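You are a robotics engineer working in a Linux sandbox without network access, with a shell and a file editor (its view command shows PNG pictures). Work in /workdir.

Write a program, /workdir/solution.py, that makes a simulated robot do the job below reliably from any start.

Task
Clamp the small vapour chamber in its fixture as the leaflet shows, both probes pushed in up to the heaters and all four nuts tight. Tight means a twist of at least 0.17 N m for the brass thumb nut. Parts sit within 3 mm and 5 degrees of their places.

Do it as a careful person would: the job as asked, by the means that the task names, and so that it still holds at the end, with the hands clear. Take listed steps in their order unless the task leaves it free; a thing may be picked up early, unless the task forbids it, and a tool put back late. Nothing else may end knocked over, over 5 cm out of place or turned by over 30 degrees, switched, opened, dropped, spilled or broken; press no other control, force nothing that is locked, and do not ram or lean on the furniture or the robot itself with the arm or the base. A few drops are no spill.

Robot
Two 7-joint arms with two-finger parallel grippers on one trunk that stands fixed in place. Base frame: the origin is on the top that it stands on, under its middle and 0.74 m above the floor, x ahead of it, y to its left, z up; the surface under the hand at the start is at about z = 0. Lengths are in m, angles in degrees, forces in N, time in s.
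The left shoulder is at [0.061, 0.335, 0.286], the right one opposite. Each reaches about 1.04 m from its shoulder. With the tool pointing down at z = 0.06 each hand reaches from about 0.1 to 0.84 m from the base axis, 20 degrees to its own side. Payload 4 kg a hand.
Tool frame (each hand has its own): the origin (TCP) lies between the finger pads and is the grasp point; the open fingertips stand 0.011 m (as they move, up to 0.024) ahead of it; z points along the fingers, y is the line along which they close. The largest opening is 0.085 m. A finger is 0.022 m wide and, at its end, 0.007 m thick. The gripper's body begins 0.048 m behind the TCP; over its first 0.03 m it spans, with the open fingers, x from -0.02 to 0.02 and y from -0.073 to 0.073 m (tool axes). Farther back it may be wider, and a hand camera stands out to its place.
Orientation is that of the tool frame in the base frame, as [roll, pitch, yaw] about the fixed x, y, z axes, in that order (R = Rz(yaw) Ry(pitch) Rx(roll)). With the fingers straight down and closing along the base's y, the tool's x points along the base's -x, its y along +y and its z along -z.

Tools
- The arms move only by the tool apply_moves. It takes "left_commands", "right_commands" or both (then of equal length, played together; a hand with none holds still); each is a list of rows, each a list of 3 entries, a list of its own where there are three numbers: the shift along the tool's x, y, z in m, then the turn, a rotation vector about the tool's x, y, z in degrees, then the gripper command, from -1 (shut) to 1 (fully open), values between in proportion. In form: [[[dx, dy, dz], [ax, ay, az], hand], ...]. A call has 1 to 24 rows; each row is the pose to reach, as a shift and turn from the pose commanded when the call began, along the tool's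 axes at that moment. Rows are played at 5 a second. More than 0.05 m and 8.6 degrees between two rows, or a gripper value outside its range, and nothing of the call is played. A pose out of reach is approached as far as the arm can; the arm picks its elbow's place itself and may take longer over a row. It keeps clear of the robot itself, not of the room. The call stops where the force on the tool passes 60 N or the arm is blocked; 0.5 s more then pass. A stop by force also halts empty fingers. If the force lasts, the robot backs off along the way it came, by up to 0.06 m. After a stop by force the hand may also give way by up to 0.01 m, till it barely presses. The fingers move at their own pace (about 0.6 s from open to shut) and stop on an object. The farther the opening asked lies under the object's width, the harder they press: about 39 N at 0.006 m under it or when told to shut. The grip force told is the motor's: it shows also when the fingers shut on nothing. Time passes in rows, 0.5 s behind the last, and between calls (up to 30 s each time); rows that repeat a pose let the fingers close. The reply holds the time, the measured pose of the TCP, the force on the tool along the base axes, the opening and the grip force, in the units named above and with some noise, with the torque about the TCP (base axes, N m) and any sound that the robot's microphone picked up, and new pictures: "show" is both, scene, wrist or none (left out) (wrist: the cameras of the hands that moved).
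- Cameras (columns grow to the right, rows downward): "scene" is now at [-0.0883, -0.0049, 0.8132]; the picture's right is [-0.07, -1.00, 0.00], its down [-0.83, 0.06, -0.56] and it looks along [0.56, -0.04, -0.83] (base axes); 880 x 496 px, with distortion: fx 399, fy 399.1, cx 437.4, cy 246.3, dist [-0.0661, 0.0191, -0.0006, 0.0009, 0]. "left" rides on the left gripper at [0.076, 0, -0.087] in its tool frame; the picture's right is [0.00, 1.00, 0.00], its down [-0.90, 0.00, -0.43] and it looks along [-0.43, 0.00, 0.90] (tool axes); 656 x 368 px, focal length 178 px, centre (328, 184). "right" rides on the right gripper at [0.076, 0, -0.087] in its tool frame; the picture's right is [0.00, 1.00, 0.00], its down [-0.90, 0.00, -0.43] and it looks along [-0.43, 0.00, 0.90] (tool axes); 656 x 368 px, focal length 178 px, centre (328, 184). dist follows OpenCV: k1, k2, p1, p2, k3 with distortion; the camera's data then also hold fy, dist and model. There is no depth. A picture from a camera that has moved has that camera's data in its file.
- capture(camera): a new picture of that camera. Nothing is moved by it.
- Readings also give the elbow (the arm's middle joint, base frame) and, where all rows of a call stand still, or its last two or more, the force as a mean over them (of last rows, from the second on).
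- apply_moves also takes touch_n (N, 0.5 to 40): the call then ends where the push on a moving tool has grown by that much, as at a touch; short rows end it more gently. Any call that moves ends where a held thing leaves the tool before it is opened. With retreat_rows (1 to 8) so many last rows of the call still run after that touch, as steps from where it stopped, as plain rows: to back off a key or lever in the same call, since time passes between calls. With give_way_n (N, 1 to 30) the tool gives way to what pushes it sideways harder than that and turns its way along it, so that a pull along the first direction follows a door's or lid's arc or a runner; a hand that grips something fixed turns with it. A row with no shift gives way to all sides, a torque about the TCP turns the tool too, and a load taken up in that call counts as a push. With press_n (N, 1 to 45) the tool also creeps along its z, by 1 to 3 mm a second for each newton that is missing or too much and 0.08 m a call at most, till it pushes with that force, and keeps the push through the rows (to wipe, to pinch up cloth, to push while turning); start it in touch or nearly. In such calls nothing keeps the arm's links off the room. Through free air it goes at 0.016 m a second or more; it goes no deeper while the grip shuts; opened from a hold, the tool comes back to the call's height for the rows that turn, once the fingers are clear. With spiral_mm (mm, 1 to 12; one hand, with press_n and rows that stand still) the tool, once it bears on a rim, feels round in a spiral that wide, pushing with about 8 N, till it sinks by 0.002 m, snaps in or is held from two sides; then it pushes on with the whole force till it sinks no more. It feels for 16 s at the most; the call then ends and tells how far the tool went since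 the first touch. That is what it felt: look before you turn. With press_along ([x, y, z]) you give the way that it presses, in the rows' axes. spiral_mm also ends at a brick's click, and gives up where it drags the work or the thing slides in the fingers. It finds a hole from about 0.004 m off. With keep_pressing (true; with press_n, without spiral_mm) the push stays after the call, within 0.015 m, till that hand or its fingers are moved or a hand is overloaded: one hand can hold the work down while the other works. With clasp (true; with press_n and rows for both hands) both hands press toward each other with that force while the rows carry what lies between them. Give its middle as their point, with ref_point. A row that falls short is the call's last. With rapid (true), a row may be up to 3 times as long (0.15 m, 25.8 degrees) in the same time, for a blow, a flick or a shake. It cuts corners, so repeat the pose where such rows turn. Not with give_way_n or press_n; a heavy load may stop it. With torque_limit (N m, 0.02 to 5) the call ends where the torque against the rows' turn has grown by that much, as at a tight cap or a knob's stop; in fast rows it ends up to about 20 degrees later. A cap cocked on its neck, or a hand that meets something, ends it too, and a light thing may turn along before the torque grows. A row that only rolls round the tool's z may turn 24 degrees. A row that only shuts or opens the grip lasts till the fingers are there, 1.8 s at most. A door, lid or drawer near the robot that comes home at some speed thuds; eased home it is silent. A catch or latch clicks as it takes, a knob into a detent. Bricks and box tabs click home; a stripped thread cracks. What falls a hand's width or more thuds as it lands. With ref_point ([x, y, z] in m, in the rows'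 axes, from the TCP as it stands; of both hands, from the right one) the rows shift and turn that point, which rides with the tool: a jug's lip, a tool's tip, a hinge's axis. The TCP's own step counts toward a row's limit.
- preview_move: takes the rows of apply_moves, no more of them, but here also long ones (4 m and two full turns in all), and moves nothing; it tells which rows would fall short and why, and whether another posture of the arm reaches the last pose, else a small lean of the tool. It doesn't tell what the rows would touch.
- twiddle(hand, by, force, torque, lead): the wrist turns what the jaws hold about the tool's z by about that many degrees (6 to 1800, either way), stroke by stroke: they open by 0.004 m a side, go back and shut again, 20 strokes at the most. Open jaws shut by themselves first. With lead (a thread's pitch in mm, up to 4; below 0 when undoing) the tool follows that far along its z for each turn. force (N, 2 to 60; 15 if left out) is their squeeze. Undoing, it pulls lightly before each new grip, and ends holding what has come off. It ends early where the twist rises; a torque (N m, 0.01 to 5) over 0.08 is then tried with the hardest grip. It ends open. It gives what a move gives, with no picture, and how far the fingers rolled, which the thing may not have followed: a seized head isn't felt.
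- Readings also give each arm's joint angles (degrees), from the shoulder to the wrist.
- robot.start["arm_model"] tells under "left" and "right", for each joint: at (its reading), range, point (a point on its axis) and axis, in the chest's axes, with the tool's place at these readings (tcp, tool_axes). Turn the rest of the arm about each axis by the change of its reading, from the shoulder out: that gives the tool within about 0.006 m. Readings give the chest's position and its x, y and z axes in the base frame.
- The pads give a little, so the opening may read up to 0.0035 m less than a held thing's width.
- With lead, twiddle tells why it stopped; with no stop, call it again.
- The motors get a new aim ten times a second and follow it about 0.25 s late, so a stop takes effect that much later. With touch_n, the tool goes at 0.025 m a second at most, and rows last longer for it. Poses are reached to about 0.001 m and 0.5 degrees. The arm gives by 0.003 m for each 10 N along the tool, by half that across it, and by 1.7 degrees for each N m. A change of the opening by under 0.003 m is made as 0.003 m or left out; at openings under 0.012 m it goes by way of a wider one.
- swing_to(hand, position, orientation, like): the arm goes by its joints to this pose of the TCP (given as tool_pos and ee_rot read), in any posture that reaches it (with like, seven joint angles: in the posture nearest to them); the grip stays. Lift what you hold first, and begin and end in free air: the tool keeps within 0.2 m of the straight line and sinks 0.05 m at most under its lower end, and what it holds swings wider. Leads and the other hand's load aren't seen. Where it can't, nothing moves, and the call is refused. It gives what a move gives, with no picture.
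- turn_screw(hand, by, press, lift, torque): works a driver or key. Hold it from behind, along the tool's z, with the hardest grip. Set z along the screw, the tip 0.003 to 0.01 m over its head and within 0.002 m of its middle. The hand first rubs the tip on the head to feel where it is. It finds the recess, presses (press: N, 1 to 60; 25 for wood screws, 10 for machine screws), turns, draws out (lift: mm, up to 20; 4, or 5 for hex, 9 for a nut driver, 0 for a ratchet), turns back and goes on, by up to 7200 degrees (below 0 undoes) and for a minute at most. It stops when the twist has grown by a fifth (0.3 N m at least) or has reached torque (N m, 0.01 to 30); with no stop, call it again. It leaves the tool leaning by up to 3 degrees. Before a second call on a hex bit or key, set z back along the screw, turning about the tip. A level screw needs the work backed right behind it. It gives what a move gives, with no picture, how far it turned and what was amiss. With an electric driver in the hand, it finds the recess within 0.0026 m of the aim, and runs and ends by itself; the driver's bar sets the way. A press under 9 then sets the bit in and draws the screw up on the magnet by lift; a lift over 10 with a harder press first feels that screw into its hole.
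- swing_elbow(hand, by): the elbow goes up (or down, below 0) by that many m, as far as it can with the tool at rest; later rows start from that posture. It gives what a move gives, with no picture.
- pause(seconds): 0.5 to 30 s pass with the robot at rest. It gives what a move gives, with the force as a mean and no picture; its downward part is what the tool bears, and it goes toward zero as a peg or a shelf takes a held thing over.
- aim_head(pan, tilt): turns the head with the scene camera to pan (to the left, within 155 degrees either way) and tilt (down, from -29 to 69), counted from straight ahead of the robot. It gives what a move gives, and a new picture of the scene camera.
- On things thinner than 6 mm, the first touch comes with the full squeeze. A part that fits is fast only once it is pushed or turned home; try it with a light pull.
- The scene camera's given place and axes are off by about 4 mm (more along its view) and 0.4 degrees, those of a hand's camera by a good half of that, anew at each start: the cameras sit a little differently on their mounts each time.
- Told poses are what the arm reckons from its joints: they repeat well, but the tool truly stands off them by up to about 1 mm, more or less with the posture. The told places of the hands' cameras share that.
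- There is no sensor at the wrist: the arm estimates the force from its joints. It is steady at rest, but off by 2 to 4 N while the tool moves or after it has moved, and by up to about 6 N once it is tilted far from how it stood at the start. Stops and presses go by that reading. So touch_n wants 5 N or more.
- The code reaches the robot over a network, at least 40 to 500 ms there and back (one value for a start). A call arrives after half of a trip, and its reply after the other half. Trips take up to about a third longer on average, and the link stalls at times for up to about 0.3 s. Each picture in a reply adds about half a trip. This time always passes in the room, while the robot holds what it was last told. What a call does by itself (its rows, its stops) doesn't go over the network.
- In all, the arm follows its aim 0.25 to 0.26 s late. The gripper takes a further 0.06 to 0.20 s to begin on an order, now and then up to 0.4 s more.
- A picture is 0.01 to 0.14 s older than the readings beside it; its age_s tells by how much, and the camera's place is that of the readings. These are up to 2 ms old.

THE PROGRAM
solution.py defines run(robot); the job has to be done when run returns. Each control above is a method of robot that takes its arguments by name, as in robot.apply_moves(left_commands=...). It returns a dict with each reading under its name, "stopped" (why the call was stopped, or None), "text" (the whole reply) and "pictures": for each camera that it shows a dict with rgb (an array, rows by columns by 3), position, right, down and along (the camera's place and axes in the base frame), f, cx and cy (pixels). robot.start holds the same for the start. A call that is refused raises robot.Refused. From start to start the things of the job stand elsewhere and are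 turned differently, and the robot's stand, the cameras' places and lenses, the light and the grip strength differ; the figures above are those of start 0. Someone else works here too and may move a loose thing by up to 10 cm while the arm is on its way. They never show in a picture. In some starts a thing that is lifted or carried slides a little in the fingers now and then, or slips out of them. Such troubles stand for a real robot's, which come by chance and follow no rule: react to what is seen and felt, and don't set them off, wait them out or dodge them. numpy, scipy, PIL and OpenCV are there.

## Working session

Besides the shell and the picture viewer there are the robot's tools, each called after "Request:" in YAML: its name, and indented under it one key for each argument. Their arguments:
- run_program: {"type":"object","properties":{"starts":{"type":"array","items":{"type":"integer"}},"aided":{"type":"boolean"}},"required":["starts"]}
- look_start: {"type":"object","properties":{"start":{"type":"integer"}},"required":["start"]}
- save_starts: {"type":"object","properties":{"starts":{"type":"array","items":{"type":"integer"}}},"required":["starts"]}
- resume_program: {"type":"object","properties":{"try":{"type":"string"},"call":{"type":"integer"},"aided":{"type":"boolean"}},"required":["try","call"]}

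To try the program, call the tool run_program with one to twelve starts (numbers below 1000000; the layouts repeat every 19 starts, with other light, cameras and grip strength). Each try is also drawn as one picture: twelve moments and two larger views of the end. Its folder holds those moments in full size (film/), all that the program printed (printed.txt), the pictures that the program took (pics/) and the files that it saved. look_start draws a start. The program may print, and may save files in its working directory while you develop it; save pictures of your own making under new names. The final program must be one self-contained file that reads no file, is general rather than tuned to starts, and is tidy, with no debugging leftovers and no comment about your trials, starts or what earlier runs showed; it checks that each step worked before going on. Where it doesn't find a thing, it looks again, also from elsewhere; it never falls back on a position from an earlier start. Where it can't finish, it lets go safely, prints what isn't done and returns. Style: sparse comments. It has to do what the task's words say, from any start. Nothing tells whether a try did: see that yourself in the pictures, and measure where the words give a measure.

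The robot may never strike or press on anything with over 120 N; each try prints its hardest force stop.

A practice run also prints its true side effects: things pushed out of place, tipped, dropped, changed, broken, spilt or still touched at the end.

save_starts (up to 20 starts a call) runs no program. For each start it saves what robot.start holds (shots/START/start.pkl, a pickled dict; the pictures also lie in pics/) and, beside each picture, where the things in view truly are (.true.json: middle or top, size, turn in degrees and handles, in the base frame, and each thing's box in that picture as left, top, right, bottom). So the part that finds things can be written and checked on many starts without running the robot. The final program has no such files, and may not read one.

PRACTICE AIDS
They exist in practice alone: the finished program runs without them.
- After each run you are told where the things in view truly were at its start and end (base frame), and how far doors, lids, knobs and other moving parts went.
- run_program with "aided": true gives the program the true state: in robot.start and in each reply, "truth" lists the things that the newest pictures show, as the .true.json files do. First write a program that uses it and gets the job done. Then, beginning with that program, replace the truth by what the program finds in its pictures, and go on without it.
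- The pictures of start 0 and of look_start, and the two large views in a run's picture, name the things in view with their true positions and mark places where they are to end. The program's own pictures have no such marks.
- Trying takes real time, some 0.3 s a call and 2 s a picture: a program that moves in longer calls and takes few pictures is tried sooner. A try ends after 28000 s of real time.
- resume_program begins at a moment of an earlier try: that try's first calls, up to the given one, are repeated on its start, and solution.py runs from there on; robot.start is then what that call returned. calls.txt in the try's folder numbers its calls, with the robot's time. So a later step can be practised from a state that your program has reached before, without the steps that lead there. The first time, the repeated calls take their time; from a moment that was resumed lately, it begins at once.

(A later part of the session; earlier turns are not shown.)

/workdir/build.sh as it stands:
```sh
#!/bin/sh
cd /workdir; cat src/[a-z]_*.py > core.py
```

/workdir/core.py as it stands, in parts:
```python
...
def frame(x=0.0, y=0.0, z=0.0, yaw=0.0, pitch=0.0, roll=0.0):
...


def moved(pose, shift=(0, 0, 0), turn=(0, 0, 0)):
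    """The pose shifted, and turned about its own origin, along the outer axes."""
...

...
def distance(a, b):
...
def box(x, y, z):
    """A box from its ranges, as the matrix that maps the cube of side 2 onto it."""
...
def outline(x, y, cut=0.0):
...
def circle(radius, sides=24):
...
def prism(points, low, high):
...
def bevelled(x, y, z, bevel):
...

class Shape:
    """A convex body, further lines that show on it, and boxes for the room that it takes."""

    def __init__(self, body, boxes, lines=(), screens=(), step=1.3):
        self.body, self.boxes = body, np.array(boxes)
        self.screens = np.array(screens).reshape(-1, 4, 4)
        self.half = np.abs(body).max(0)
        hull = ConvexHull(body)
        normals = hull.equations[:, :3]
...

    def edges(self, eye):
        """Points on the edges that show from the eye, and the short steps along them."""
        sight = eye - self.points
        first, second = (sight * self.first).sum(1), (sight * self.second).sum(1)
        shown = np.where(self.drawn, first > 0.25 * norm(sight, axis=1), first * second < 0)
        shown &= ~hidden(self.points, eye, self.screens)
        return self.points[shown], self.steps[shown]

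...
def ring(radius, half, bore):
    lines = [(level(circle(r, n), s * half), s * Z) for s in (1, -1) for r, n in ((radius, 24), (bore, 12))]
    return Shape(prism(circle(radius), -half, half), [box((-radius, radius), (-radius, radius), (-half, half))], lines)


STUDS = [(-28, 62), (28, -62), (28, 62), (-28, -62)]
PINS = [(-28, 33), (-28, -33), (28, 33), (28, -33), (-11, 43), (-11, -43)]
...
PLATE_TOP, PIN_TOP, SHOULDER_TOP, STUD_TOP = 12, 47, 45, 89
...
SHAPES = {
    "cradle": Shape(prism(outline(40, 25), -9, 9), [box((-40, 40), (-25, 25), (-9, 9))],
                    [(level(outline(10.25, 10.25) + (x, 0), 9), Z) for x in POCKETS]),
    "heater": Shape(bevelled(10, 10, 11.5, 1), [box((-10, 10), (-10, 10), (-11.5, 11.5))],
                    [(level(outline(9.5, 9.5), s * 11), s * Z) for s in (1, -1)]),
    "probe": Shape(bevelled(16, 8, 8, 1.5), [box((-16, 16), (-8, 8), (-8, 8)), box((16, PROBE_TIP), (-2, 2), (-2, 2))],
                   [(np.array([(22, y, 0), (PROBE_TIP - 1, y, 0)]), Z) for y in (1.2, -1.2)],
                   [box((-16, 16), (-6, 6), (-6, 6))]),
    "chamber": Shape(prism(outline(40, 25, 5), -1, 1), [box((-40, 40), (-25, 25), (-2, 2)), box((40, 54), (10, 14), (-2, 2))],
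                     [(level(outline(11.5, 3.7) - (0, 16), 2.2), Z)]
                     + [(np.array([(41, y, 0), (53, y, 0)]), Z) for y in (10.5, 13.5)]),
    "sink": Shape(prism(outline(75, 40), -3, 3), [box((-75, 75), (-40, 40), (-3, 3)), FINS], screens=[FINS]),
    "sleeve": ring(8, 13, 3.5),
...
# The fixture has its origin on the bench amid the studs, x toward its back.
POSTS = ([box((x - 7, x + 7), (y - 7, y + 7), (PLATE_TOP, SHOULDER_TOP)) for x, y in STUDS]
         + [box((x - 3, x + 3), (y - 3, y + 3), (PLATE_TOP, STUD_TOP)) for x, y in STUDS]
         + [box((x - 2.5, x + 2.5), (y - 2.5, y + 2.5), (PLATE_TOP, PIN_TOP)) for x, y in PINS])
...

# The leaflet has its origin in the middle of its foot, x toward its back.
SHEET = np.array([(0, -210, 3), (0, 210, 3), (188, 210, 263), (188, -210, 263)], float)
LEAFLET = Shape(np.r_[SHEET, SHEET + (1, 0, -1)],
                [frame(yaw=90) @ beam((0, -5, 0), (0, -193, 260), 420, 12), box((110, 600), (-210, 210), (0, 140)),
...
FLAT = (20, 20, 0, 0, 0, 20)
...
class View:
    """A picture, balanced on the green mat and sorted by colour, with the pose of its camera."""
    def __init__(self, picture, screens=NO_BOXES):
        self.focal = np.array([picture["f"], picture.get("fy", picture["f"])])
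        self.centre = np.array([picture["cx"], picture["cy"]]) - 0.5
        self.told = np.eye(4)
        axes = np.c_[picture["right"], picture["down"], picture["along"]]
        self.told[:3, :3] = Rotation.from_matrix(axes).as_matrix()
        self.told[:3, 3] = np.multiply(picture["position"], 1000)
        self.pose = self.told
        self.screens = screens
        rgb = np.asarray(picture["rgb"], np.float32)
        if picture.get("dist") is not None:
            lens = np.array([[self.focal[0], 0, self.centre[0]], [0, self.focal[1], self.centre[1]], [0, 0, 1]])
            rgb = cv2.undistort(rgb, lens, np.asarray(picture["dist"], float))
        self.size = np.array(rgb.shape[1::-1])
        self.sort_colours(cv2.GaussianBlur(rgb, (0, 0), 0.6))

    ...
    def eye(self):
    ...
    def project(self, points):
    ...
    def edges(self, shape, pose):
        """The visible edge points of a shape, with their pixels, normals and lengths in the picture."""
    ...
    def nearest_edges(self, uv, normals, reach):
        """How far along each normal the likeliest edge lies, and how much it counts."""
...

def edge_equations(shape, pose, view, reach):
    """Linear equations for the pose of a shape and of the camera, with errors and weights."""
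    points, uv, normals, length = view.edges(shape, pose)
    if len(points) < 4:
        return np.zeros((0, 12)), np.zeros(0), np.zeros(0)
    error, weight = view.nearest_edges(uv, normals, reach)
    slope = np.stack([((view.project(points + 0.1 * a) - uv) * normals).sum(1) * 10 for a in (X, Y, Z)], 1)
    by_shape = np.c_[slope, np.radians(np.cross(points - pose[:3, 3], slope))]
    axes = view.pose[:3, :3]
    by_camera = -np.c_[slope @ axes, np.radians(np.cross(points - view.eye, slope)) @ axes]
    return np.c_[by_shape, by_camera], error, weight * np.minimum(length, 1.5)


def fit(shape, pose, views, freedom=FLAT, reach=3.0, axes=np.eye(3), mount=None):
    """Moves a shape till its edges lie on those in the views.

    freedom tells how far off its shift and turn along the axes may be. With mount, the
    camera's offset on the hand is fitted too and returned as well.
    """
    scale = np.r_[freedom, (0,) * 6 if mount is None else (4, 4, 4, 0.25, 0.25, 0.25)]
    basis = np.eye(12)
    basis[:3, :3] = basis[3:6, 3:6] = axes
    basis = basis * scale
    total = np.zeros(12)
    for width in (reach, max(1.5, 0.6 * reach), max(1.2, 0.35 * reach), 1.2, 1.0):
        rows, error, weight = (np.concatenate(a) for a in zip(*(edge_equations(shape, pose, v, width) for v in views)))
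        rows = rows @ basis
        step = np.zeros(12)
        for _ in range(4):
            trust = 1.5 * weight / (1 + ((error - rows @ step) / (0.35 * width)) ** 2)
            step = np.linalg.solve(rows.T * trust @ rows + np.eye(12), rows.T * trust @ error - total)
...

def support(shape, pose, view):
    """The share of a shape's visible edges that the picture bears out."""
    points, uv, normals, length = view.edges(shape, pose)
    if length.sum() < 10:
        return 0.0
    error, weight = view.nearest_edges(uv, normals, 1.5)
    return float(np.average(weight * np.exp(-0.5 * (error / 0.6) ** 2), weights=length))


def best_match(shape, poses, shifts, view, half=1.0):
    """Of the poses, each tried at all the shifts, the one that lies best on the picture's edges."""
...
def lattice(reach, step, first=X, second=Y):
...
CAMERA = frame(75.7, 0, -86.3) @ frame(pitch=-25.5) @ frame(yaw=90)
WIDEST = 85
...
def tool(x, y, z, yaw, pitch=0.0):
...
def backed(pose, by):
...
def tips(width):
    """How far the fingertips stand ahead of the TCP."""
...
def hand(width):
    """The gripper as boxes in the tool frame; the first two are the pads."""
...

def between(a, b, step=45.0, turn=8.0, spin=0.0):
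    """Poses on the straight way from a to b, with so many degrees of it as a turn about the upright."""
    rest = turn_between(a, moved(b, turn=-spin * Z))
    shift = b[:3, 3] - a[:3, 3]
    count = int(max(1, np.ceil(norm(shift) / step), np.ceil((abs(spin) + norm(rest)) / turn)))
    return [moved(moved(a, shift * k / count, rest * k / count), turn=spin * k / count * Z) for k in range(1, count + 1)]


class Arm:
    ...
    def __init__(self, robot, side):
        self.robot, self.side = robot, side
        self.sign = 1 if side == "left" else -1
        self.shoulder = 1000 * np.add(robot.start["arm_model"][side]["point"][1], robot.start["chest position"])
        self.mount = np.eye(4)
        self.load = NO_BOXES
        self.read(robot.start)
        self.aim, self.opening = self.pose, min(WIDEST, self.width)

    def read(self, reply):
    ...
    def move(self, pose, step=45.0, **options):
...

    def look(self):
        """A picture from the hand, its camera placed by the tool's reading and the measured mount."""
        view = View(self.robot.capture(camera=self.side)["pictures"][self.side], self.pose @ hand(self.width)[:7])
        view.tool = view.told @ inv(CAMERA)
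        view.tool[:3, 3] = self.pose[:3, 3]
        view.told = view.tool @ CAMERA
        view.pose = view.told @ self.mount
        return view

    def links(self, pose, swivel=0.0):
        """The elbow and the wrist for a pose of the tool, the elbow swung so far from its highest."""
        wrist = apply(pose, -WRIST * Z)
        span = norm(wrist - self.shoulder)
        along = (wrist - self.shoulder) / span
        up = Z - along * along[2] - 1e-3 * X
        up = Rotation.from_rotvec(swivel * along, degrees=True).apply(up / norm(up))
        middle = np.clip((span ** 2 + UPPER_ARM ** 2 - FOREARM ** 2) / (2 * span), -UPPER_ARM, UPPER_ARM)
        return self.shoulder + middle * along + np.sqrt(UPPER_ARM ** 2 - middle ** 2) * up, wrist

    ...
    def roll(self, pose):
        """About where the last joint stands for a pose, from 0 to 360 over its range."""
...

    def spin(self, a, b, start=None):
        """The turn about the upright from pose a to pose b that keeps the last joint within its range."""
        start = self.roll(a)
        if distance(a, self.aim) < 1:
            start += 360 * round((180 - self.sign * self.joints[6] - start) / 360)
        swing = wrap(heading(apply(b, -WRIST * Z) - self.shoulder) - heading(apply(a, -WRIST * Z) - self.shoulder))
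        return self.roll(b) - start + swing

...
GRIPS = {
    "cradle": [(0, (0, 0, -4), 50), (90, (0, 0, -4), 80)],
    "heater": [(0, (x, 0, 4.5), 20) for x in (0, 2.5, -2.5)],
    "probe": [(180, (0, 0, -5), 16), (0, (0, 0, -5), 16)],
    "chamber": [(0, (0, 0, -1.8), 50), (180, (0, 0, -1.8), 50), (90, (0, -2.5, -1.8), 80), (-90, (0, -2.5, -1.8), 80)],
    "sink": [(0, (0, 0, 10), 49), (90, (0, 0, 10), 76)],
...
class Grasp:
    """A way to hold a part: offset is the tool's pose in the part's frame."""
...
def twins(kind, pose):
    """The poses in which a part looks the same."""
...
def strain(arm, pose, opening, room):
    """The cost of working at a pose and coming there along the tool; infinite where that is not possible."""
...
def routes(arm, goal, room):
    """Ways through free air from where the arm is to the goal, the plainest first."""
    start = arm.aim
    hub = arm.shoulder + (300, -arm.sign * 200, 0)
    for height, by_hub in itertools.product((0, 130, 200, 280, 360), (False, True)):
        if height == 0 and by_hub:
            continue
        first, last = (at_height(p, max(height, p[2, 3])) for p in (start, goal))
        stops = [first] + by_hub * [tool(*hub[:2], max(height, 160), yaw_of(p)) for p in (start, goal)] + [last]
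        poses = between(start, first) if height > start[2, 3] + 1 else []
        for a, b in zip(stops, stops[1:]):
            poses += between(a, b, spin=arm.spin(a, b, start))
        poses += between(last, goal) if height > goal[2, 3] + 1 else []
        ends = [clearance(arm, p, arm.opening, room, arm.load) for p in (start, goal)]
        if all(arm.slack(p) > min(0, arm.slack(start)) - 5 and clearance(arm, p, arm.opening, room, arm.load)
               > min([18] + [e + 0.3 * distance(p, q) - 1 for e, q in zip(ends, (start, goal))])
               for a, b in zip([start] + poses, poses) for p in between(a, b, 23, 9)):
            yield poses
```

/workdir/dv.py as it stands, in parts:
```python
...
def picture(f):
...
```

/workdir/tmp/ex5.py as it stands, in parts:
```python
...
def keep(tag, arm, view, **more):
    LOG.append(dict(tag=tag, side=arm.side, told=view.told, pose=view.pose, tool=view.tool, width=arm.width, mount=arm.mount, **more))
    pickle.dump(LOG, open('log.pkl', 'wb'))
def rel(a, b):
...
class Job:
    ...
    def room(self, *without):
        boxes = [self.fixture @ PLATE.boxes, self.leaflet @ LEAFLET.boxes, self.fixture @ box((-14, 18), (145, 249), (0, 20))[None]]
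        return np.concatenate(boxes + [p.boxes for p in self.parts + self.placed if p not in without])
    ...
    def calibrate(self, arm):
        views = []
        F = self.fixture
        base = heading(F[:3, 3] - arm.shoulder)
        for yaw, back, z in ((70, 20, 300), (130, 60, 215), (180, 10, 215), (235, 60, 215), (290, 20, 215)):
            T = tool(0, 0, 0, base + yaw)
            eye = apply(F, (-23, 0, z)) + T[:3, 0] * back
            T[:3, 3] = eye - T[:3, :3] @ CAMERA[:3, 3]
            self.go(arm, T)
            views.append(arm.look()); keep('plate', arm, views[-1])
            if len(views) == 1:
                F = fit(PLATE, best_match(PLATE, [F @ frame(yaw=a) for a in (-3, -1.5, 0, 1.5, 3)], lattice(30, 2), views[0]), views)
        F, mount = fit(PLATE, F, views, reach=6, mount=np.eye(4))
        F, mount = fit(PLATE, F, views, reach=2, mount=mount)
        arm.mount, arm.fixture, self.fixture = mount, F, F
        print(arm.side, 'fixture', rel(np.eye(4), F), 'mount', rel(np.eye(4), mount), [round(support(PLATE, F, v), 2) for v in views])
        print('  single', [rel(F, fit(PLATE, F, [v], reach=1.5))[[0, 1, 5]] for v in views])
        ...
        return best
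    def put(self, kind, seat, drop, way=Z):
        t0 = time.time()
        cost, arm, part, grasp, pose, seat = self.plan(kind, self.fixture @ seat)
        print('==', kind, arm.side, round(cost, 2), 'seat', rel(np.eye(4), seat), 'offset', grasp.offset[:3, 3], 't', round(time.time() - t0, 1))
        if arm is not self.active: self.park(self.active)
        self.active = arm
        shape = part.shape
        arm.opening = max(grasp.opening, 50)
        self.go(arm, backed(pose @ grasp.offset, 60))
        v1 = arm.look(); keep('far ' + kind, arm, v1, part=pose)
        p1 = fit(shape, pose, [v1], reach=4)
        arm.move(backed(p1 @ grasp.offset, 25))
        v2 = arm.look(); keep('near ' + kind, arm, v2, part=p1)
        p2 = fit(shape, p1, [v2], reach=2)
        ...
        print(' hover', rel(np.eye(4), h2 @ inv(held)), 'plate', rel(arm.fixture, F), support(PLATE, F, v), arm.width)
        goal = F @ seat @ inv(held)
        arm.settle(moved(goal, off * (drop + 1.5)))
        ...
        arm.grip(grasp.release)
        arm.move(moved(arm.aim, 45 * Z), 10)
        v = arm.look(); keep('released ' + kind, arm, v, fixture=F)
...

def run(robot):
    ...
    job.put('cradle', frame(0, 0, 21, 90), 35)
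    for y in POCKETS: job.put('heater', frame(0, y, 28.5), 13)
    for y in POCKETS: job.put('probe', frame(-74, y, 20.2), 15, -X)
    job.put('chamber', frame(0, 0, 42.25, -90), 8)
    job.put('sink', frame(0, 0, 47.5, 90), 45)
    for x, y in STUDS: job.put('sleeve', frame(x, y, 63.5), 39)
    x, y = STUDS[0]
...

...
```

View /workdir/tmp/a.png

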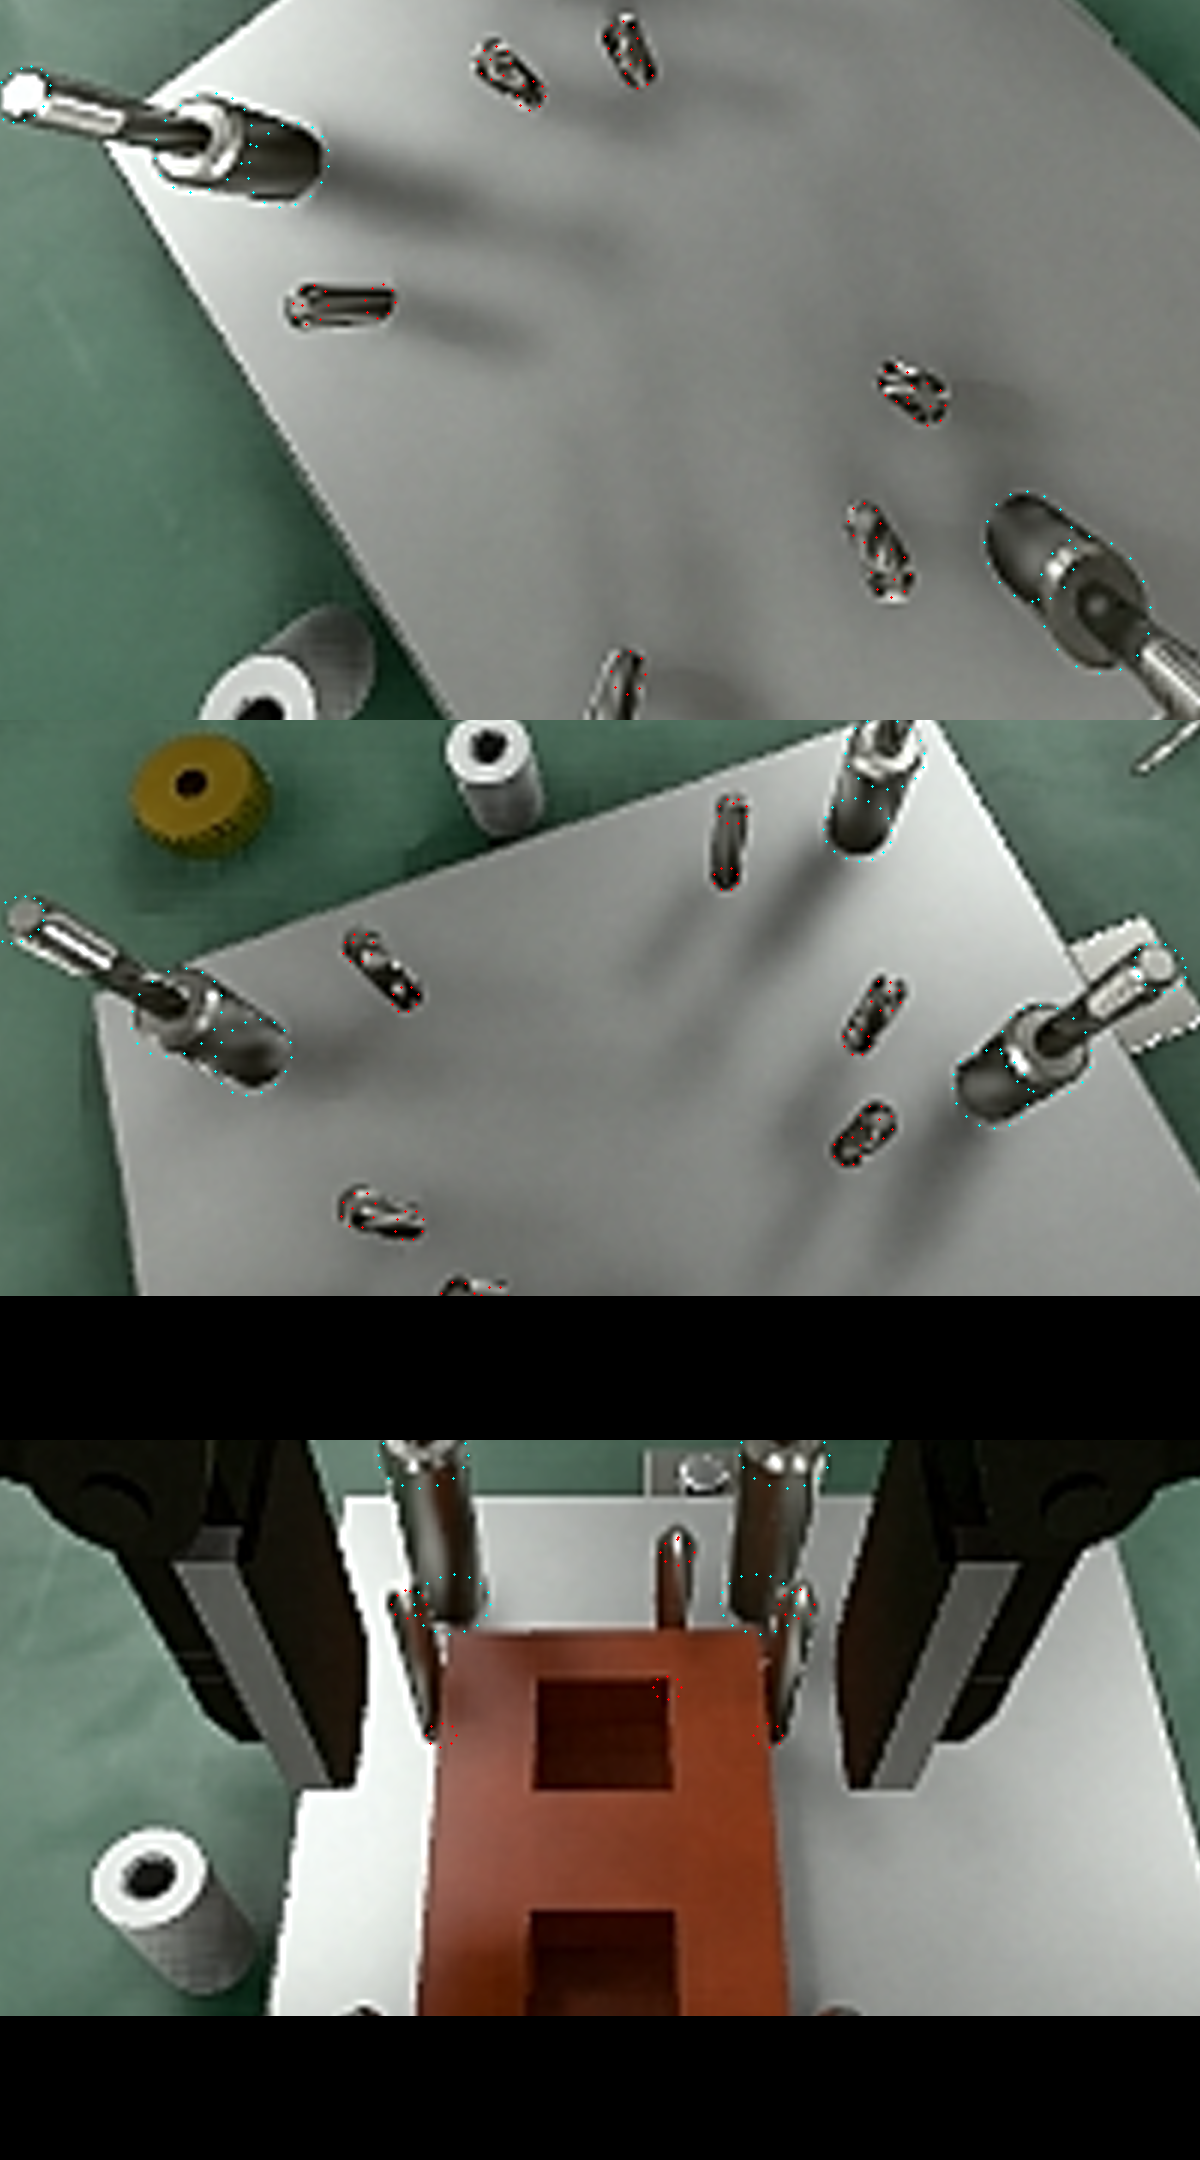

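```bash
cd /workdir && python - <<'EOF'
p='/workdir/src/a_geometry.py'; s=open(p).read()
old=s[s.index("class Shape:"):s.index("    def edges(self, eye)")]
new='''def hull_edges(body):
    """The edges of a convex body, each with the normals of its two faces."""
    hull = ConvexHull(body)
    normals = hull.equations[:, :3]
    return [(*body[np.delete(vertices, k)], normals[face], normals[other], 0)
            for face, (vertices, others) in enumerate(zip(hull.simplices, hull.neighbors))
            for k, other in enumerate(others) if other > face and normals[face] @ normals[other] < 0.9999]


class Shape:
    """Convex bodies, further lines that show on them, and boxes for the room that they take."""

    def __init__(self, bodies, boxes, lines=(), screens=(), step=1.3):
        self.body = bodies[0] if bodies else np.zeros((1, 3))
        self.half = np.abs(self.body).max(0)
        self.boxes, self.screens = (np.array(b).reshape(-1, 4, 4) for b in (boxes, screens))
        segments = [edge for body in bodies for edge in hull_edges(body)]
        for points, normal in lines:
            pairs = zip(points, np.roll(points, -1, 0)) if len(points) > 2 else [np.array(points, float)]
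            segments += [(a, b, normal, 0 * normal, 1) for a, b in pairs]
        rows = []
        for a, b, first, second, drawn in segments:
            count = max(1, round(norm(b - a) / step))
            rows += [np.r_[a + (b - a) * (k + 0.5) / count, (b - a) / count, first, second, drawn]
                     for k in range(count)]
        self.points, self.steps, self.first, self.second, drawn = np.split(np.array(rows), [3, 6, 9, 12], 1)
        self.drawn = drawn[:, 0] > 0

'''
s=s.replace(old,new)
s=s.replace("Shape(prism(circle(radius), -half, half), [box","Shape([prism(circle(radius), -half, half)], [box")
s=s.replace('Shape(prism(outline(40, 25), -9, 9),','Shape([prism(outline(40, 25), -9, 9)],')
s=s.replace('Shape(bevelled(10, 10, 11.5, 1),','Shape([bevelled(10, 10, 11.5, 1)],')
s=s.replace('Shape(bevelled(16, 8, 8, 1.5),','Shape([bevelled(16, 8, 8, 1.5)],')
s=s.replace('Shape(prism(outline(40, 25, 5), -1, 1),','Shape([prism(outline(40, 25, 5), -1, 1)],')
s=s.replace('Shape(prism(outline(75, 40), -3, 3),','Shape([prism(outline(75, 40), -3, 3)],')
s=s.replace('Shape(np.r_[SHEET, SHEET + (1, 0, -1)],','Shape([np.r_[SHEET, SHEET + (1, 0, -1)]],')
old=s[s.index("POSTS = ("):s.index("# The leaflet has")]
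new='''POSTS = ([(spot, 6.5, PLATE_TOP, SHOULDER_TOP) for spot in STUDS] + [(spot, 2.6, SHOULDER_TOP, STUD_TOP) for spot in STUDS]
         + [(spot, 2.5, PLATE_TOP, PIN_TOP) for spot in PINS])


def post_boxes(scale):
    return [box((x - scale * r, x + scale * r), (y - scale * r, y + scale * r), z) for (x, y), r, *z in POSTS]


PLATE = Shape([prism(outline(73.65, 88.65) - (23, 0), PLATE_TOP - 0.01, PLATE_TOP)]
              + [prism(circle(r, 16) + spot, low, high) for spot, r, low, high in POSTS],
              [box((-98, 52), (-90, 90), (0, PLATE_TOP)), box((-35, -11), (-114, 114), (0, 6)),
               box((-14, 18), (145, 249), (0, 20))] + post_boxes(1), screens=post_boxes(0.65), step=2.5)

'''
s=s.replace(old,new)
open(p,'w').write(s)

p='/workdir/src/b_vision.py'; s=open(p).read()
old=s[s.index("def edge_equations"):s.index("def support(")]
new='''def edge_equations(shape, pose, view, reach):
    """Linear equations for the shift and turn of a shape, with their errors and weights."""
    points, uv, normals, length = view.edges(shape, pose)
    if len(points) < 4:
        return np.zeros((0, 6)), np.zeros(0), np.zeros(0)
    error, weight = view.nearest_edges(uv, normals, reach)
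    slope = np.stack([((view.project(points + 0.1 * a) - uv) * normals).sum(1) * 10 for a in (X, Y, Z)], 1)
    return np.c_[slope, np.radians(np.cross(points - pose[:3, 3], slope))], error, weight * np.minimum(length, 1.5)


def fit(shape, pose, views, freedom=FLAT, reach=3.0, axes=np.eye(3)):
    """Moves a shape till its edges lie on those in the views.

    freedom tells how far off its shift and turn along the axes may be.
    """
    basis = np.kron(np.eye(2), axes) * freedom
    total = np.zeros(6)
    for width in (reach, max(1.5, 0.6 * reach), max(1.2, 0.35 * reach), 1.2, 1.0):
        rows, error, weight = (np.concatenate(a) for a in zip(*(edge_equations(shape, pose, v, width) for v in views)))
        rows = rows @ basis
        step = np.zeros(6)
        for _ in range(4):
            trust = 1.5 * weight / (1 + ((error - rows @ step) / (0.35 * width)) ** 2)
            step = np.linalg.solve(rows.T * trust @ rows + np.eye(6), rows.T * trust @ error - total)
        total += step
        pose = moved(pose, *np.split(basis @ step, 2))
    return pose


'''
s=s.replace(old,new)
open(p,'w').write(s)

p='/workdir/src/c_motion.py'; s=open(p).read()
s=s.replace('''def between(a, b''','''def pad_edges(width):
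    """The edges of the open pads that stand out in a hand's own picture."""
    tip = tips(width) + 0.6
    ends = [((-10.8, 0, -33), (-10.8, 0, -3)), ((-8, 0, 0), (8.5, 0, 0)), ((10.6, 1.6, -33), (10.6, 1.6, -3)),
            ((10.6, 0.7, 0), (10.6, 6, 0)), ((10.6, 2.2, -36.9), (10.6, 6, -36.9))]
    return Shape([], [], [(np.add(e, (0, width / 2, tip)) * (1, s, 1), X) for e in ends for s in (1, -1)])


def between(a, b''')
old=s[s.index("    def look(self):"):s.index("    def links(self")]
new='''    def look(self):
        """A picture from the hand. With the fingers wide open it also shows how the camera sits on its mount."""
        view = View(self.robot.capture(camera=self.side)["pictures"][self.side])
        view.tool = view.pose @ inv(CAMERA)
        view.tool[:3, 3] = self.pose[:3, 3]
        if self.width > WIDEST - 0.3 and len(self.mounts) < 7:
            pads, view.pose = pad_edges(self.width), CAMERA
            shifts = np.concatenate([lattice(6, 0.5) + z * Z for z in range(-8, 9)]) @ CAMERA[:3, :3].T
            seen = fit(pads, best_match(pads, [np.eye(4)], shifts, view), [view], (3, 3, 3, 0, 0, 0), 1.5)
            self.mounts += [-seen[:3, 3]] * (support(pads, seen, view) > 0.5)
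        view.pose = view.tool @ moved(CAMERA, np.median(self.mounts, 0) if self.mounts else 0)
        view.screens = view.tool @ hand(self.width)[:7]
        return view

'''
s=s.replace(old,new).replace("self.mount = np.eye(4)","self.mounts = []").replace("def spin(self, a, b, start=None)","def spin(self, a, b)")
open(p,'w').write(s)
p='/workdir/src/b_vision.py'; s=open(p).read()
s=s.replace('''        self.told = np.eye(4)
        axes = np.c_[picture["right"], picture["down"], picture["along"]]
        self.told[:3, :3] = Rotation.from_matrix(axes).as_matrix()
        self.told[:3, 3] = np.multiply(picture["position"], 1000)
        self.pose = self.told
''','''        self.pose = frame(*np.multiply(picture["position"], 1000))
        self.pose[:3, :3] = Rotation.from_matrix(np.c_[picture["right"], picture["down"], picture["along"]]).as_matrix()
''')
open(p,'w').write(s)
p='/workdir/src/d_plan.py'; s=open(p).read()
open(p,'w').write(s.replace("arm.spin(a, b, start)","arm.spin(a, b)"))

p='/workdir/tmp/ex5.py'; s=open(p).read()
s=s.replace("told=view.told, pose=view.pose, tool=view.tool, width=arm.width, mount=arm.mount","told=view.tool@CAMERA, pose=view.pose, tool=view.tool, width=arm.width")
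old=s[s.index("        F, mount = fit(PLATE, F, views, reach=6"):s.index("    def put(")]
new='''        F = fit(PLATE, F, views, (3, 3, 1, 0, 0, 2), reach=2)
        arm.fixture, self.fixture = F, F
        print(arm.side, 'fixture', rel(np.eye(4), F), 'mount', np.array(arm.mounts).ravel(), [round(support(PLATE, F, v), 2) for v in views])
        print('  single', [rel(F, fit(PLATE, F, [v], (3, 3, 1, 0, 0, 2), reach=1.5))[[0, 1, 2, 5]] for v in views])
    def plan(self, kind, seat):
        best = (np.inf,)
        for pitch in (0, 12, -12, 24, -24):
          if best[0] < 8: break
          for arm in self.arms:
            for g in GRIPS[kind]:
                grasp = Grasp(*g, pitch)
                room = self.room()
                places = [(strain(arm, t @ grasp.offset, grasp.release, room), t) for t in twins(kind, seat)]
                for part in self.parts:
                    if part.kind != kind: continue
                    room = self.room(part)
                    picks = [(strain(arm, t @ grasp.offset, grasp.opening, room), t) for t in twins(kind, part.pose)]
                    for (a, p), (b, q) in itertools.product(picks, places):
                        cost = abs(pitch) / 6 + a + b + abs(arm.roll(p @ grasp.offset) - arm.roll(q @ grasp.offset)) / 200 + (arm is not self.active) * 1 + distance(p, q) / 1000
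                        if cost < best[0]: best = (cost, arm, part, grasp, p, inv(self.fixture) @ q)
        return best
'''
s=s.replace(old,new).replace(", self.fixture @ box((-14, 18), (145, 249), (0, 20))[None]]","]")
s=s.replace("((70, 20, 300), (130, 60, 215), (180, 10, 215), (235, 60, 215), (290, 20, 215))","((90, 20, 300), (170, 60, 215), (260, 20, 215))")
s=s.replace("frame(0, y, 28.5), 13","frame(0, y, 29.5), 12").replace("frame(0, 0, 42.25, -90), 8","frame(0, 0, 43.25, -90), 7").replace("frame(0, 0, 47.5, 90), 45","frame(0, 0, 48.5, 90), 44").replace("frame(x, y, 63.5), 39","frame(x, y, 64.5), 38")
s=s.replace("        shape = part.shape\n","        shape = part.shape; pose = moved(pose, Z * arm.fixture[2, 3])\n")
s=s.replace("arm.move(moved(arm.aim, 45 * Z), 10)","arm.move(backed(arm.aim, 45), 10)")
s=s.replace("        goal = F @ seat @ inv(held)","        goal = F @ seat @ inv(moved(held, X * (h2 - held)[0, 3] * 0.5))")
s=s.replace("'offset', grasp.offset[:3, 3]","'offset', grasp.offset[:3, 3], grasp.pitch")
open(p,'w').write(s)
EOF
./build.sh; cat core.py tmp/ex5.py > solution.py
```

```text
(no output)
```

Request:
run_program:
  starts: [6]
  aided: true

```text
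start 6: the program ran to its end; ended at 541 s after 356 calls; force stops 0; side effects: none; picture: runs/013_start6/film.png
truly, at the start (base frame, m): heater cradle middle [0.202, 0.136, 0.009], turned -125.0 degrees; copper heater middle [0.272, 0.401, 0.012], turned 112.0 degrees; thermocouple probe middle [0.317, -0.159, 0.008], turned 170.0 degrees; copper heater middle [0.308, 0.255, 0.012], turned -153.0 degrees; thermocouple probe middle [0.4, -0.152, 0.008], turned 15.0 degrees; small vapour chamber middle [0.451, 0.174, 0.002], turned -90.0 degrees; flanged heat sink middle [0.428, 0.361, 0.016], turned -16.0 degrees; spacer sleeve middle [0.303, -0.299, 0.013], turned -100.0 degrees; spacer sleeve middle [0.328, 0.154, 0.013], turned 135.0 degrees; spacer sleeve middle [0.213, -0.179, 0.013], turned 161.0 degrees; spacer sleeve middle [0.436, 0.013, 0.013], turned 40.0 degrees; brass thumb nut middle [0.361, -0.366, 0.009], turned 100.0 degrees; brass thumb nut middle [0.456, 0.071, 0.009], turned -77.0 degrees; brass thumb nut middle [0.496, -0.318, 0.009], turned -21.0 degrees; brass thumb nut middle [0.206, -0.127, 0.009], turned -5.0 degrees; test stack leaflet middle [0.61, 0.022, 0.133], turned -92.0 degrees
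truly, at the end (base frame, m): heater cradle middle [0.37, 0.01, 0.021], turned -90.0 degrees; thermocouple probe middle [0.309, 0.03, 0.02], turned -90.0 degrees; thermocouple probe middle [0.321, -0.01, 0.02], turned -90.0 degrees; flanged heat sink middle [0.371, 0.009, 0.061], turned -90.0 degrees; spacer sleeve middle [0.398, -0.052, 0.066], turned -78.0 degrees; spacer sleeve middle [0.398, 0.072, 0.066], turned 141.0 degrees; spacer sleeve middle [0.342, 0.072, 0.066], turned -176.0 degrees; spacer sleeve middle [0.342, -0.052, 0.066], turned -23.0 degrees; brass thumb nut middle [0.361, -0.366, 0.009], turned 100.0 degrees; brass thumb nut middle [0.496, -0.318, 0.009], turned -21.0 degrees; brass thumb nut middle [0.342, 0.072, 0.088], turned -4.0 degrees; test stack leaflet middle [0.61, 0.022, 0.133], turned -92.0 degrees
_ee_rot: [-179.3, 0.0, -180.0]
left_force: [0.3, -1.7, -0.4]
left_mean force: [0.49, -1.6, -0.26]
left_moment: [0.2, 0.08, -0.02]
left_gripper_width: 0.0376
left_finger_force: 0.0
left_joint angles: [7.4, 35.5, -49.5, 114.3, 36.8, 46.6, 101.9]
left_elbow: [0.299, 0.306, 0.6312]
right_tool_pos: [0.26, -0.5197, 0.2609]
right_ee_rot: [179.8, -0.1, 0.1]
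right_force: [-0.3, -0.7, 1.2]
right_mean force: [-0.32, -0.68, 1.13]
right_moment: [0.02, 0.0, 0.1]
right_gripper_width: 0.0248
right_finger_force: 0.1
right_joint angles: [-56.2, -0.9, -12.3, 116.6, -0.2, 64.1, 44.1]
right_elbow: [0.0512, -0.3269, 0.7069]
chest position: [0.0001, -0.0, 0.2856]
chest axes: [[1.0, 0.0, 0.0], [0.0, 1.0, 0.0], [0.0, 0.0, 1.0]]
head pan, tilt: [-3.4, 61.0]
fingers rolled: 720.0
strokes: 5
time: 529.5
left_tool_pos: [0.3422, 0.0732, 0.1094]
left_ee_rot: [-178.5, 0.1, -179.8]
left_force: [-1.0, -0.1, 1.8]
left_mean force: [-0.94, -0.23, 1.66]
left_moment: [0.19, -0.28, 0.12]
left_gripper_width: 0.0372
left_finger_force: 0.0
left_joint angles: [6.1, 36.0, -51.0, 115.0, 38.2, 45.9, 100.7]
left_elbow: [0.303, 0.3121, 0.6289]
right_tool_pos: [0.26, -0.5197, 0.2609]
right_ee_rot: [179.8, -0.1, 0.1]
right_force: [-0.4, -0.8, 1.2]
right_mean force: [-0.43, -0.79, 1.2]
right_moment: [0.04, -0.02, 0.08]
right_gripper_width: 0.0248
right_finger_force: 0.0
right_joint angles: [-56.2, -0.9, -12.2, 116.6, -0.2, 64.1, 44.1]
right_elbow: [0.0512, -0.3269, 0.7069]
chest position: [0.0001, -0.0, 0.2856]
chest axes: [[1.0, 0.0, 0.0], [0.0, 1.0, 0.0], [0.0, 0.0, 1.0]]
head pan, tilt: [-3.4, 61.0]
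fingers rolled: 720.0
strokes: 5
time: 541.4
left_tool_pos: [0.342, 0.0729, 0.1094]
left_ee_rot: [-179.2, 0.8, 160.8]
left_force: [0.7, -0.3, 2.1]
left_mean force: [0.73, -0.43, 2.02]
left_moment: [0.27, 0.03, 0.05]
left_gripper_width: 0.0372
left_finger_force: 0.0
left_joint angles: [4.1, 38.3, -55.6, 114.9, 42.7, 48.6, 115.4]
left_elbow: [0.3171, 0.3199, 0.619]
right_tool_pos: [0.26, -0.5197, 0.2609]
right_ee_rot: [179.8, -0.1, 0.1]
right_force: [-0.4, -0.8, 1.2]
right_mean force: [-0.38, -0.86, 1.19]
right_moment: [0.04, 0.0, 0.08]
right_gripper_width: 0.0248
right_finger_force: 0.0
right_joint angles: [-56.2, -0.9, -12.2, 116.6, -0.2, 64.1, 44.1]
right_elbow: [0.0512, -0.3269, 0.7069]
chest position: [0.0001, -0.0, 0.2856]
chest axes: [[1.0, 0.0, 0.0], [0.0, 1.0, 0.0], [0.0, 0.0, 1.0]]
head pan, tilt: [-3.4, 61.0]
fingers rolled: 9.0
strokes: 2
stopped: the twist at the wrist rose to the torque asked for
```

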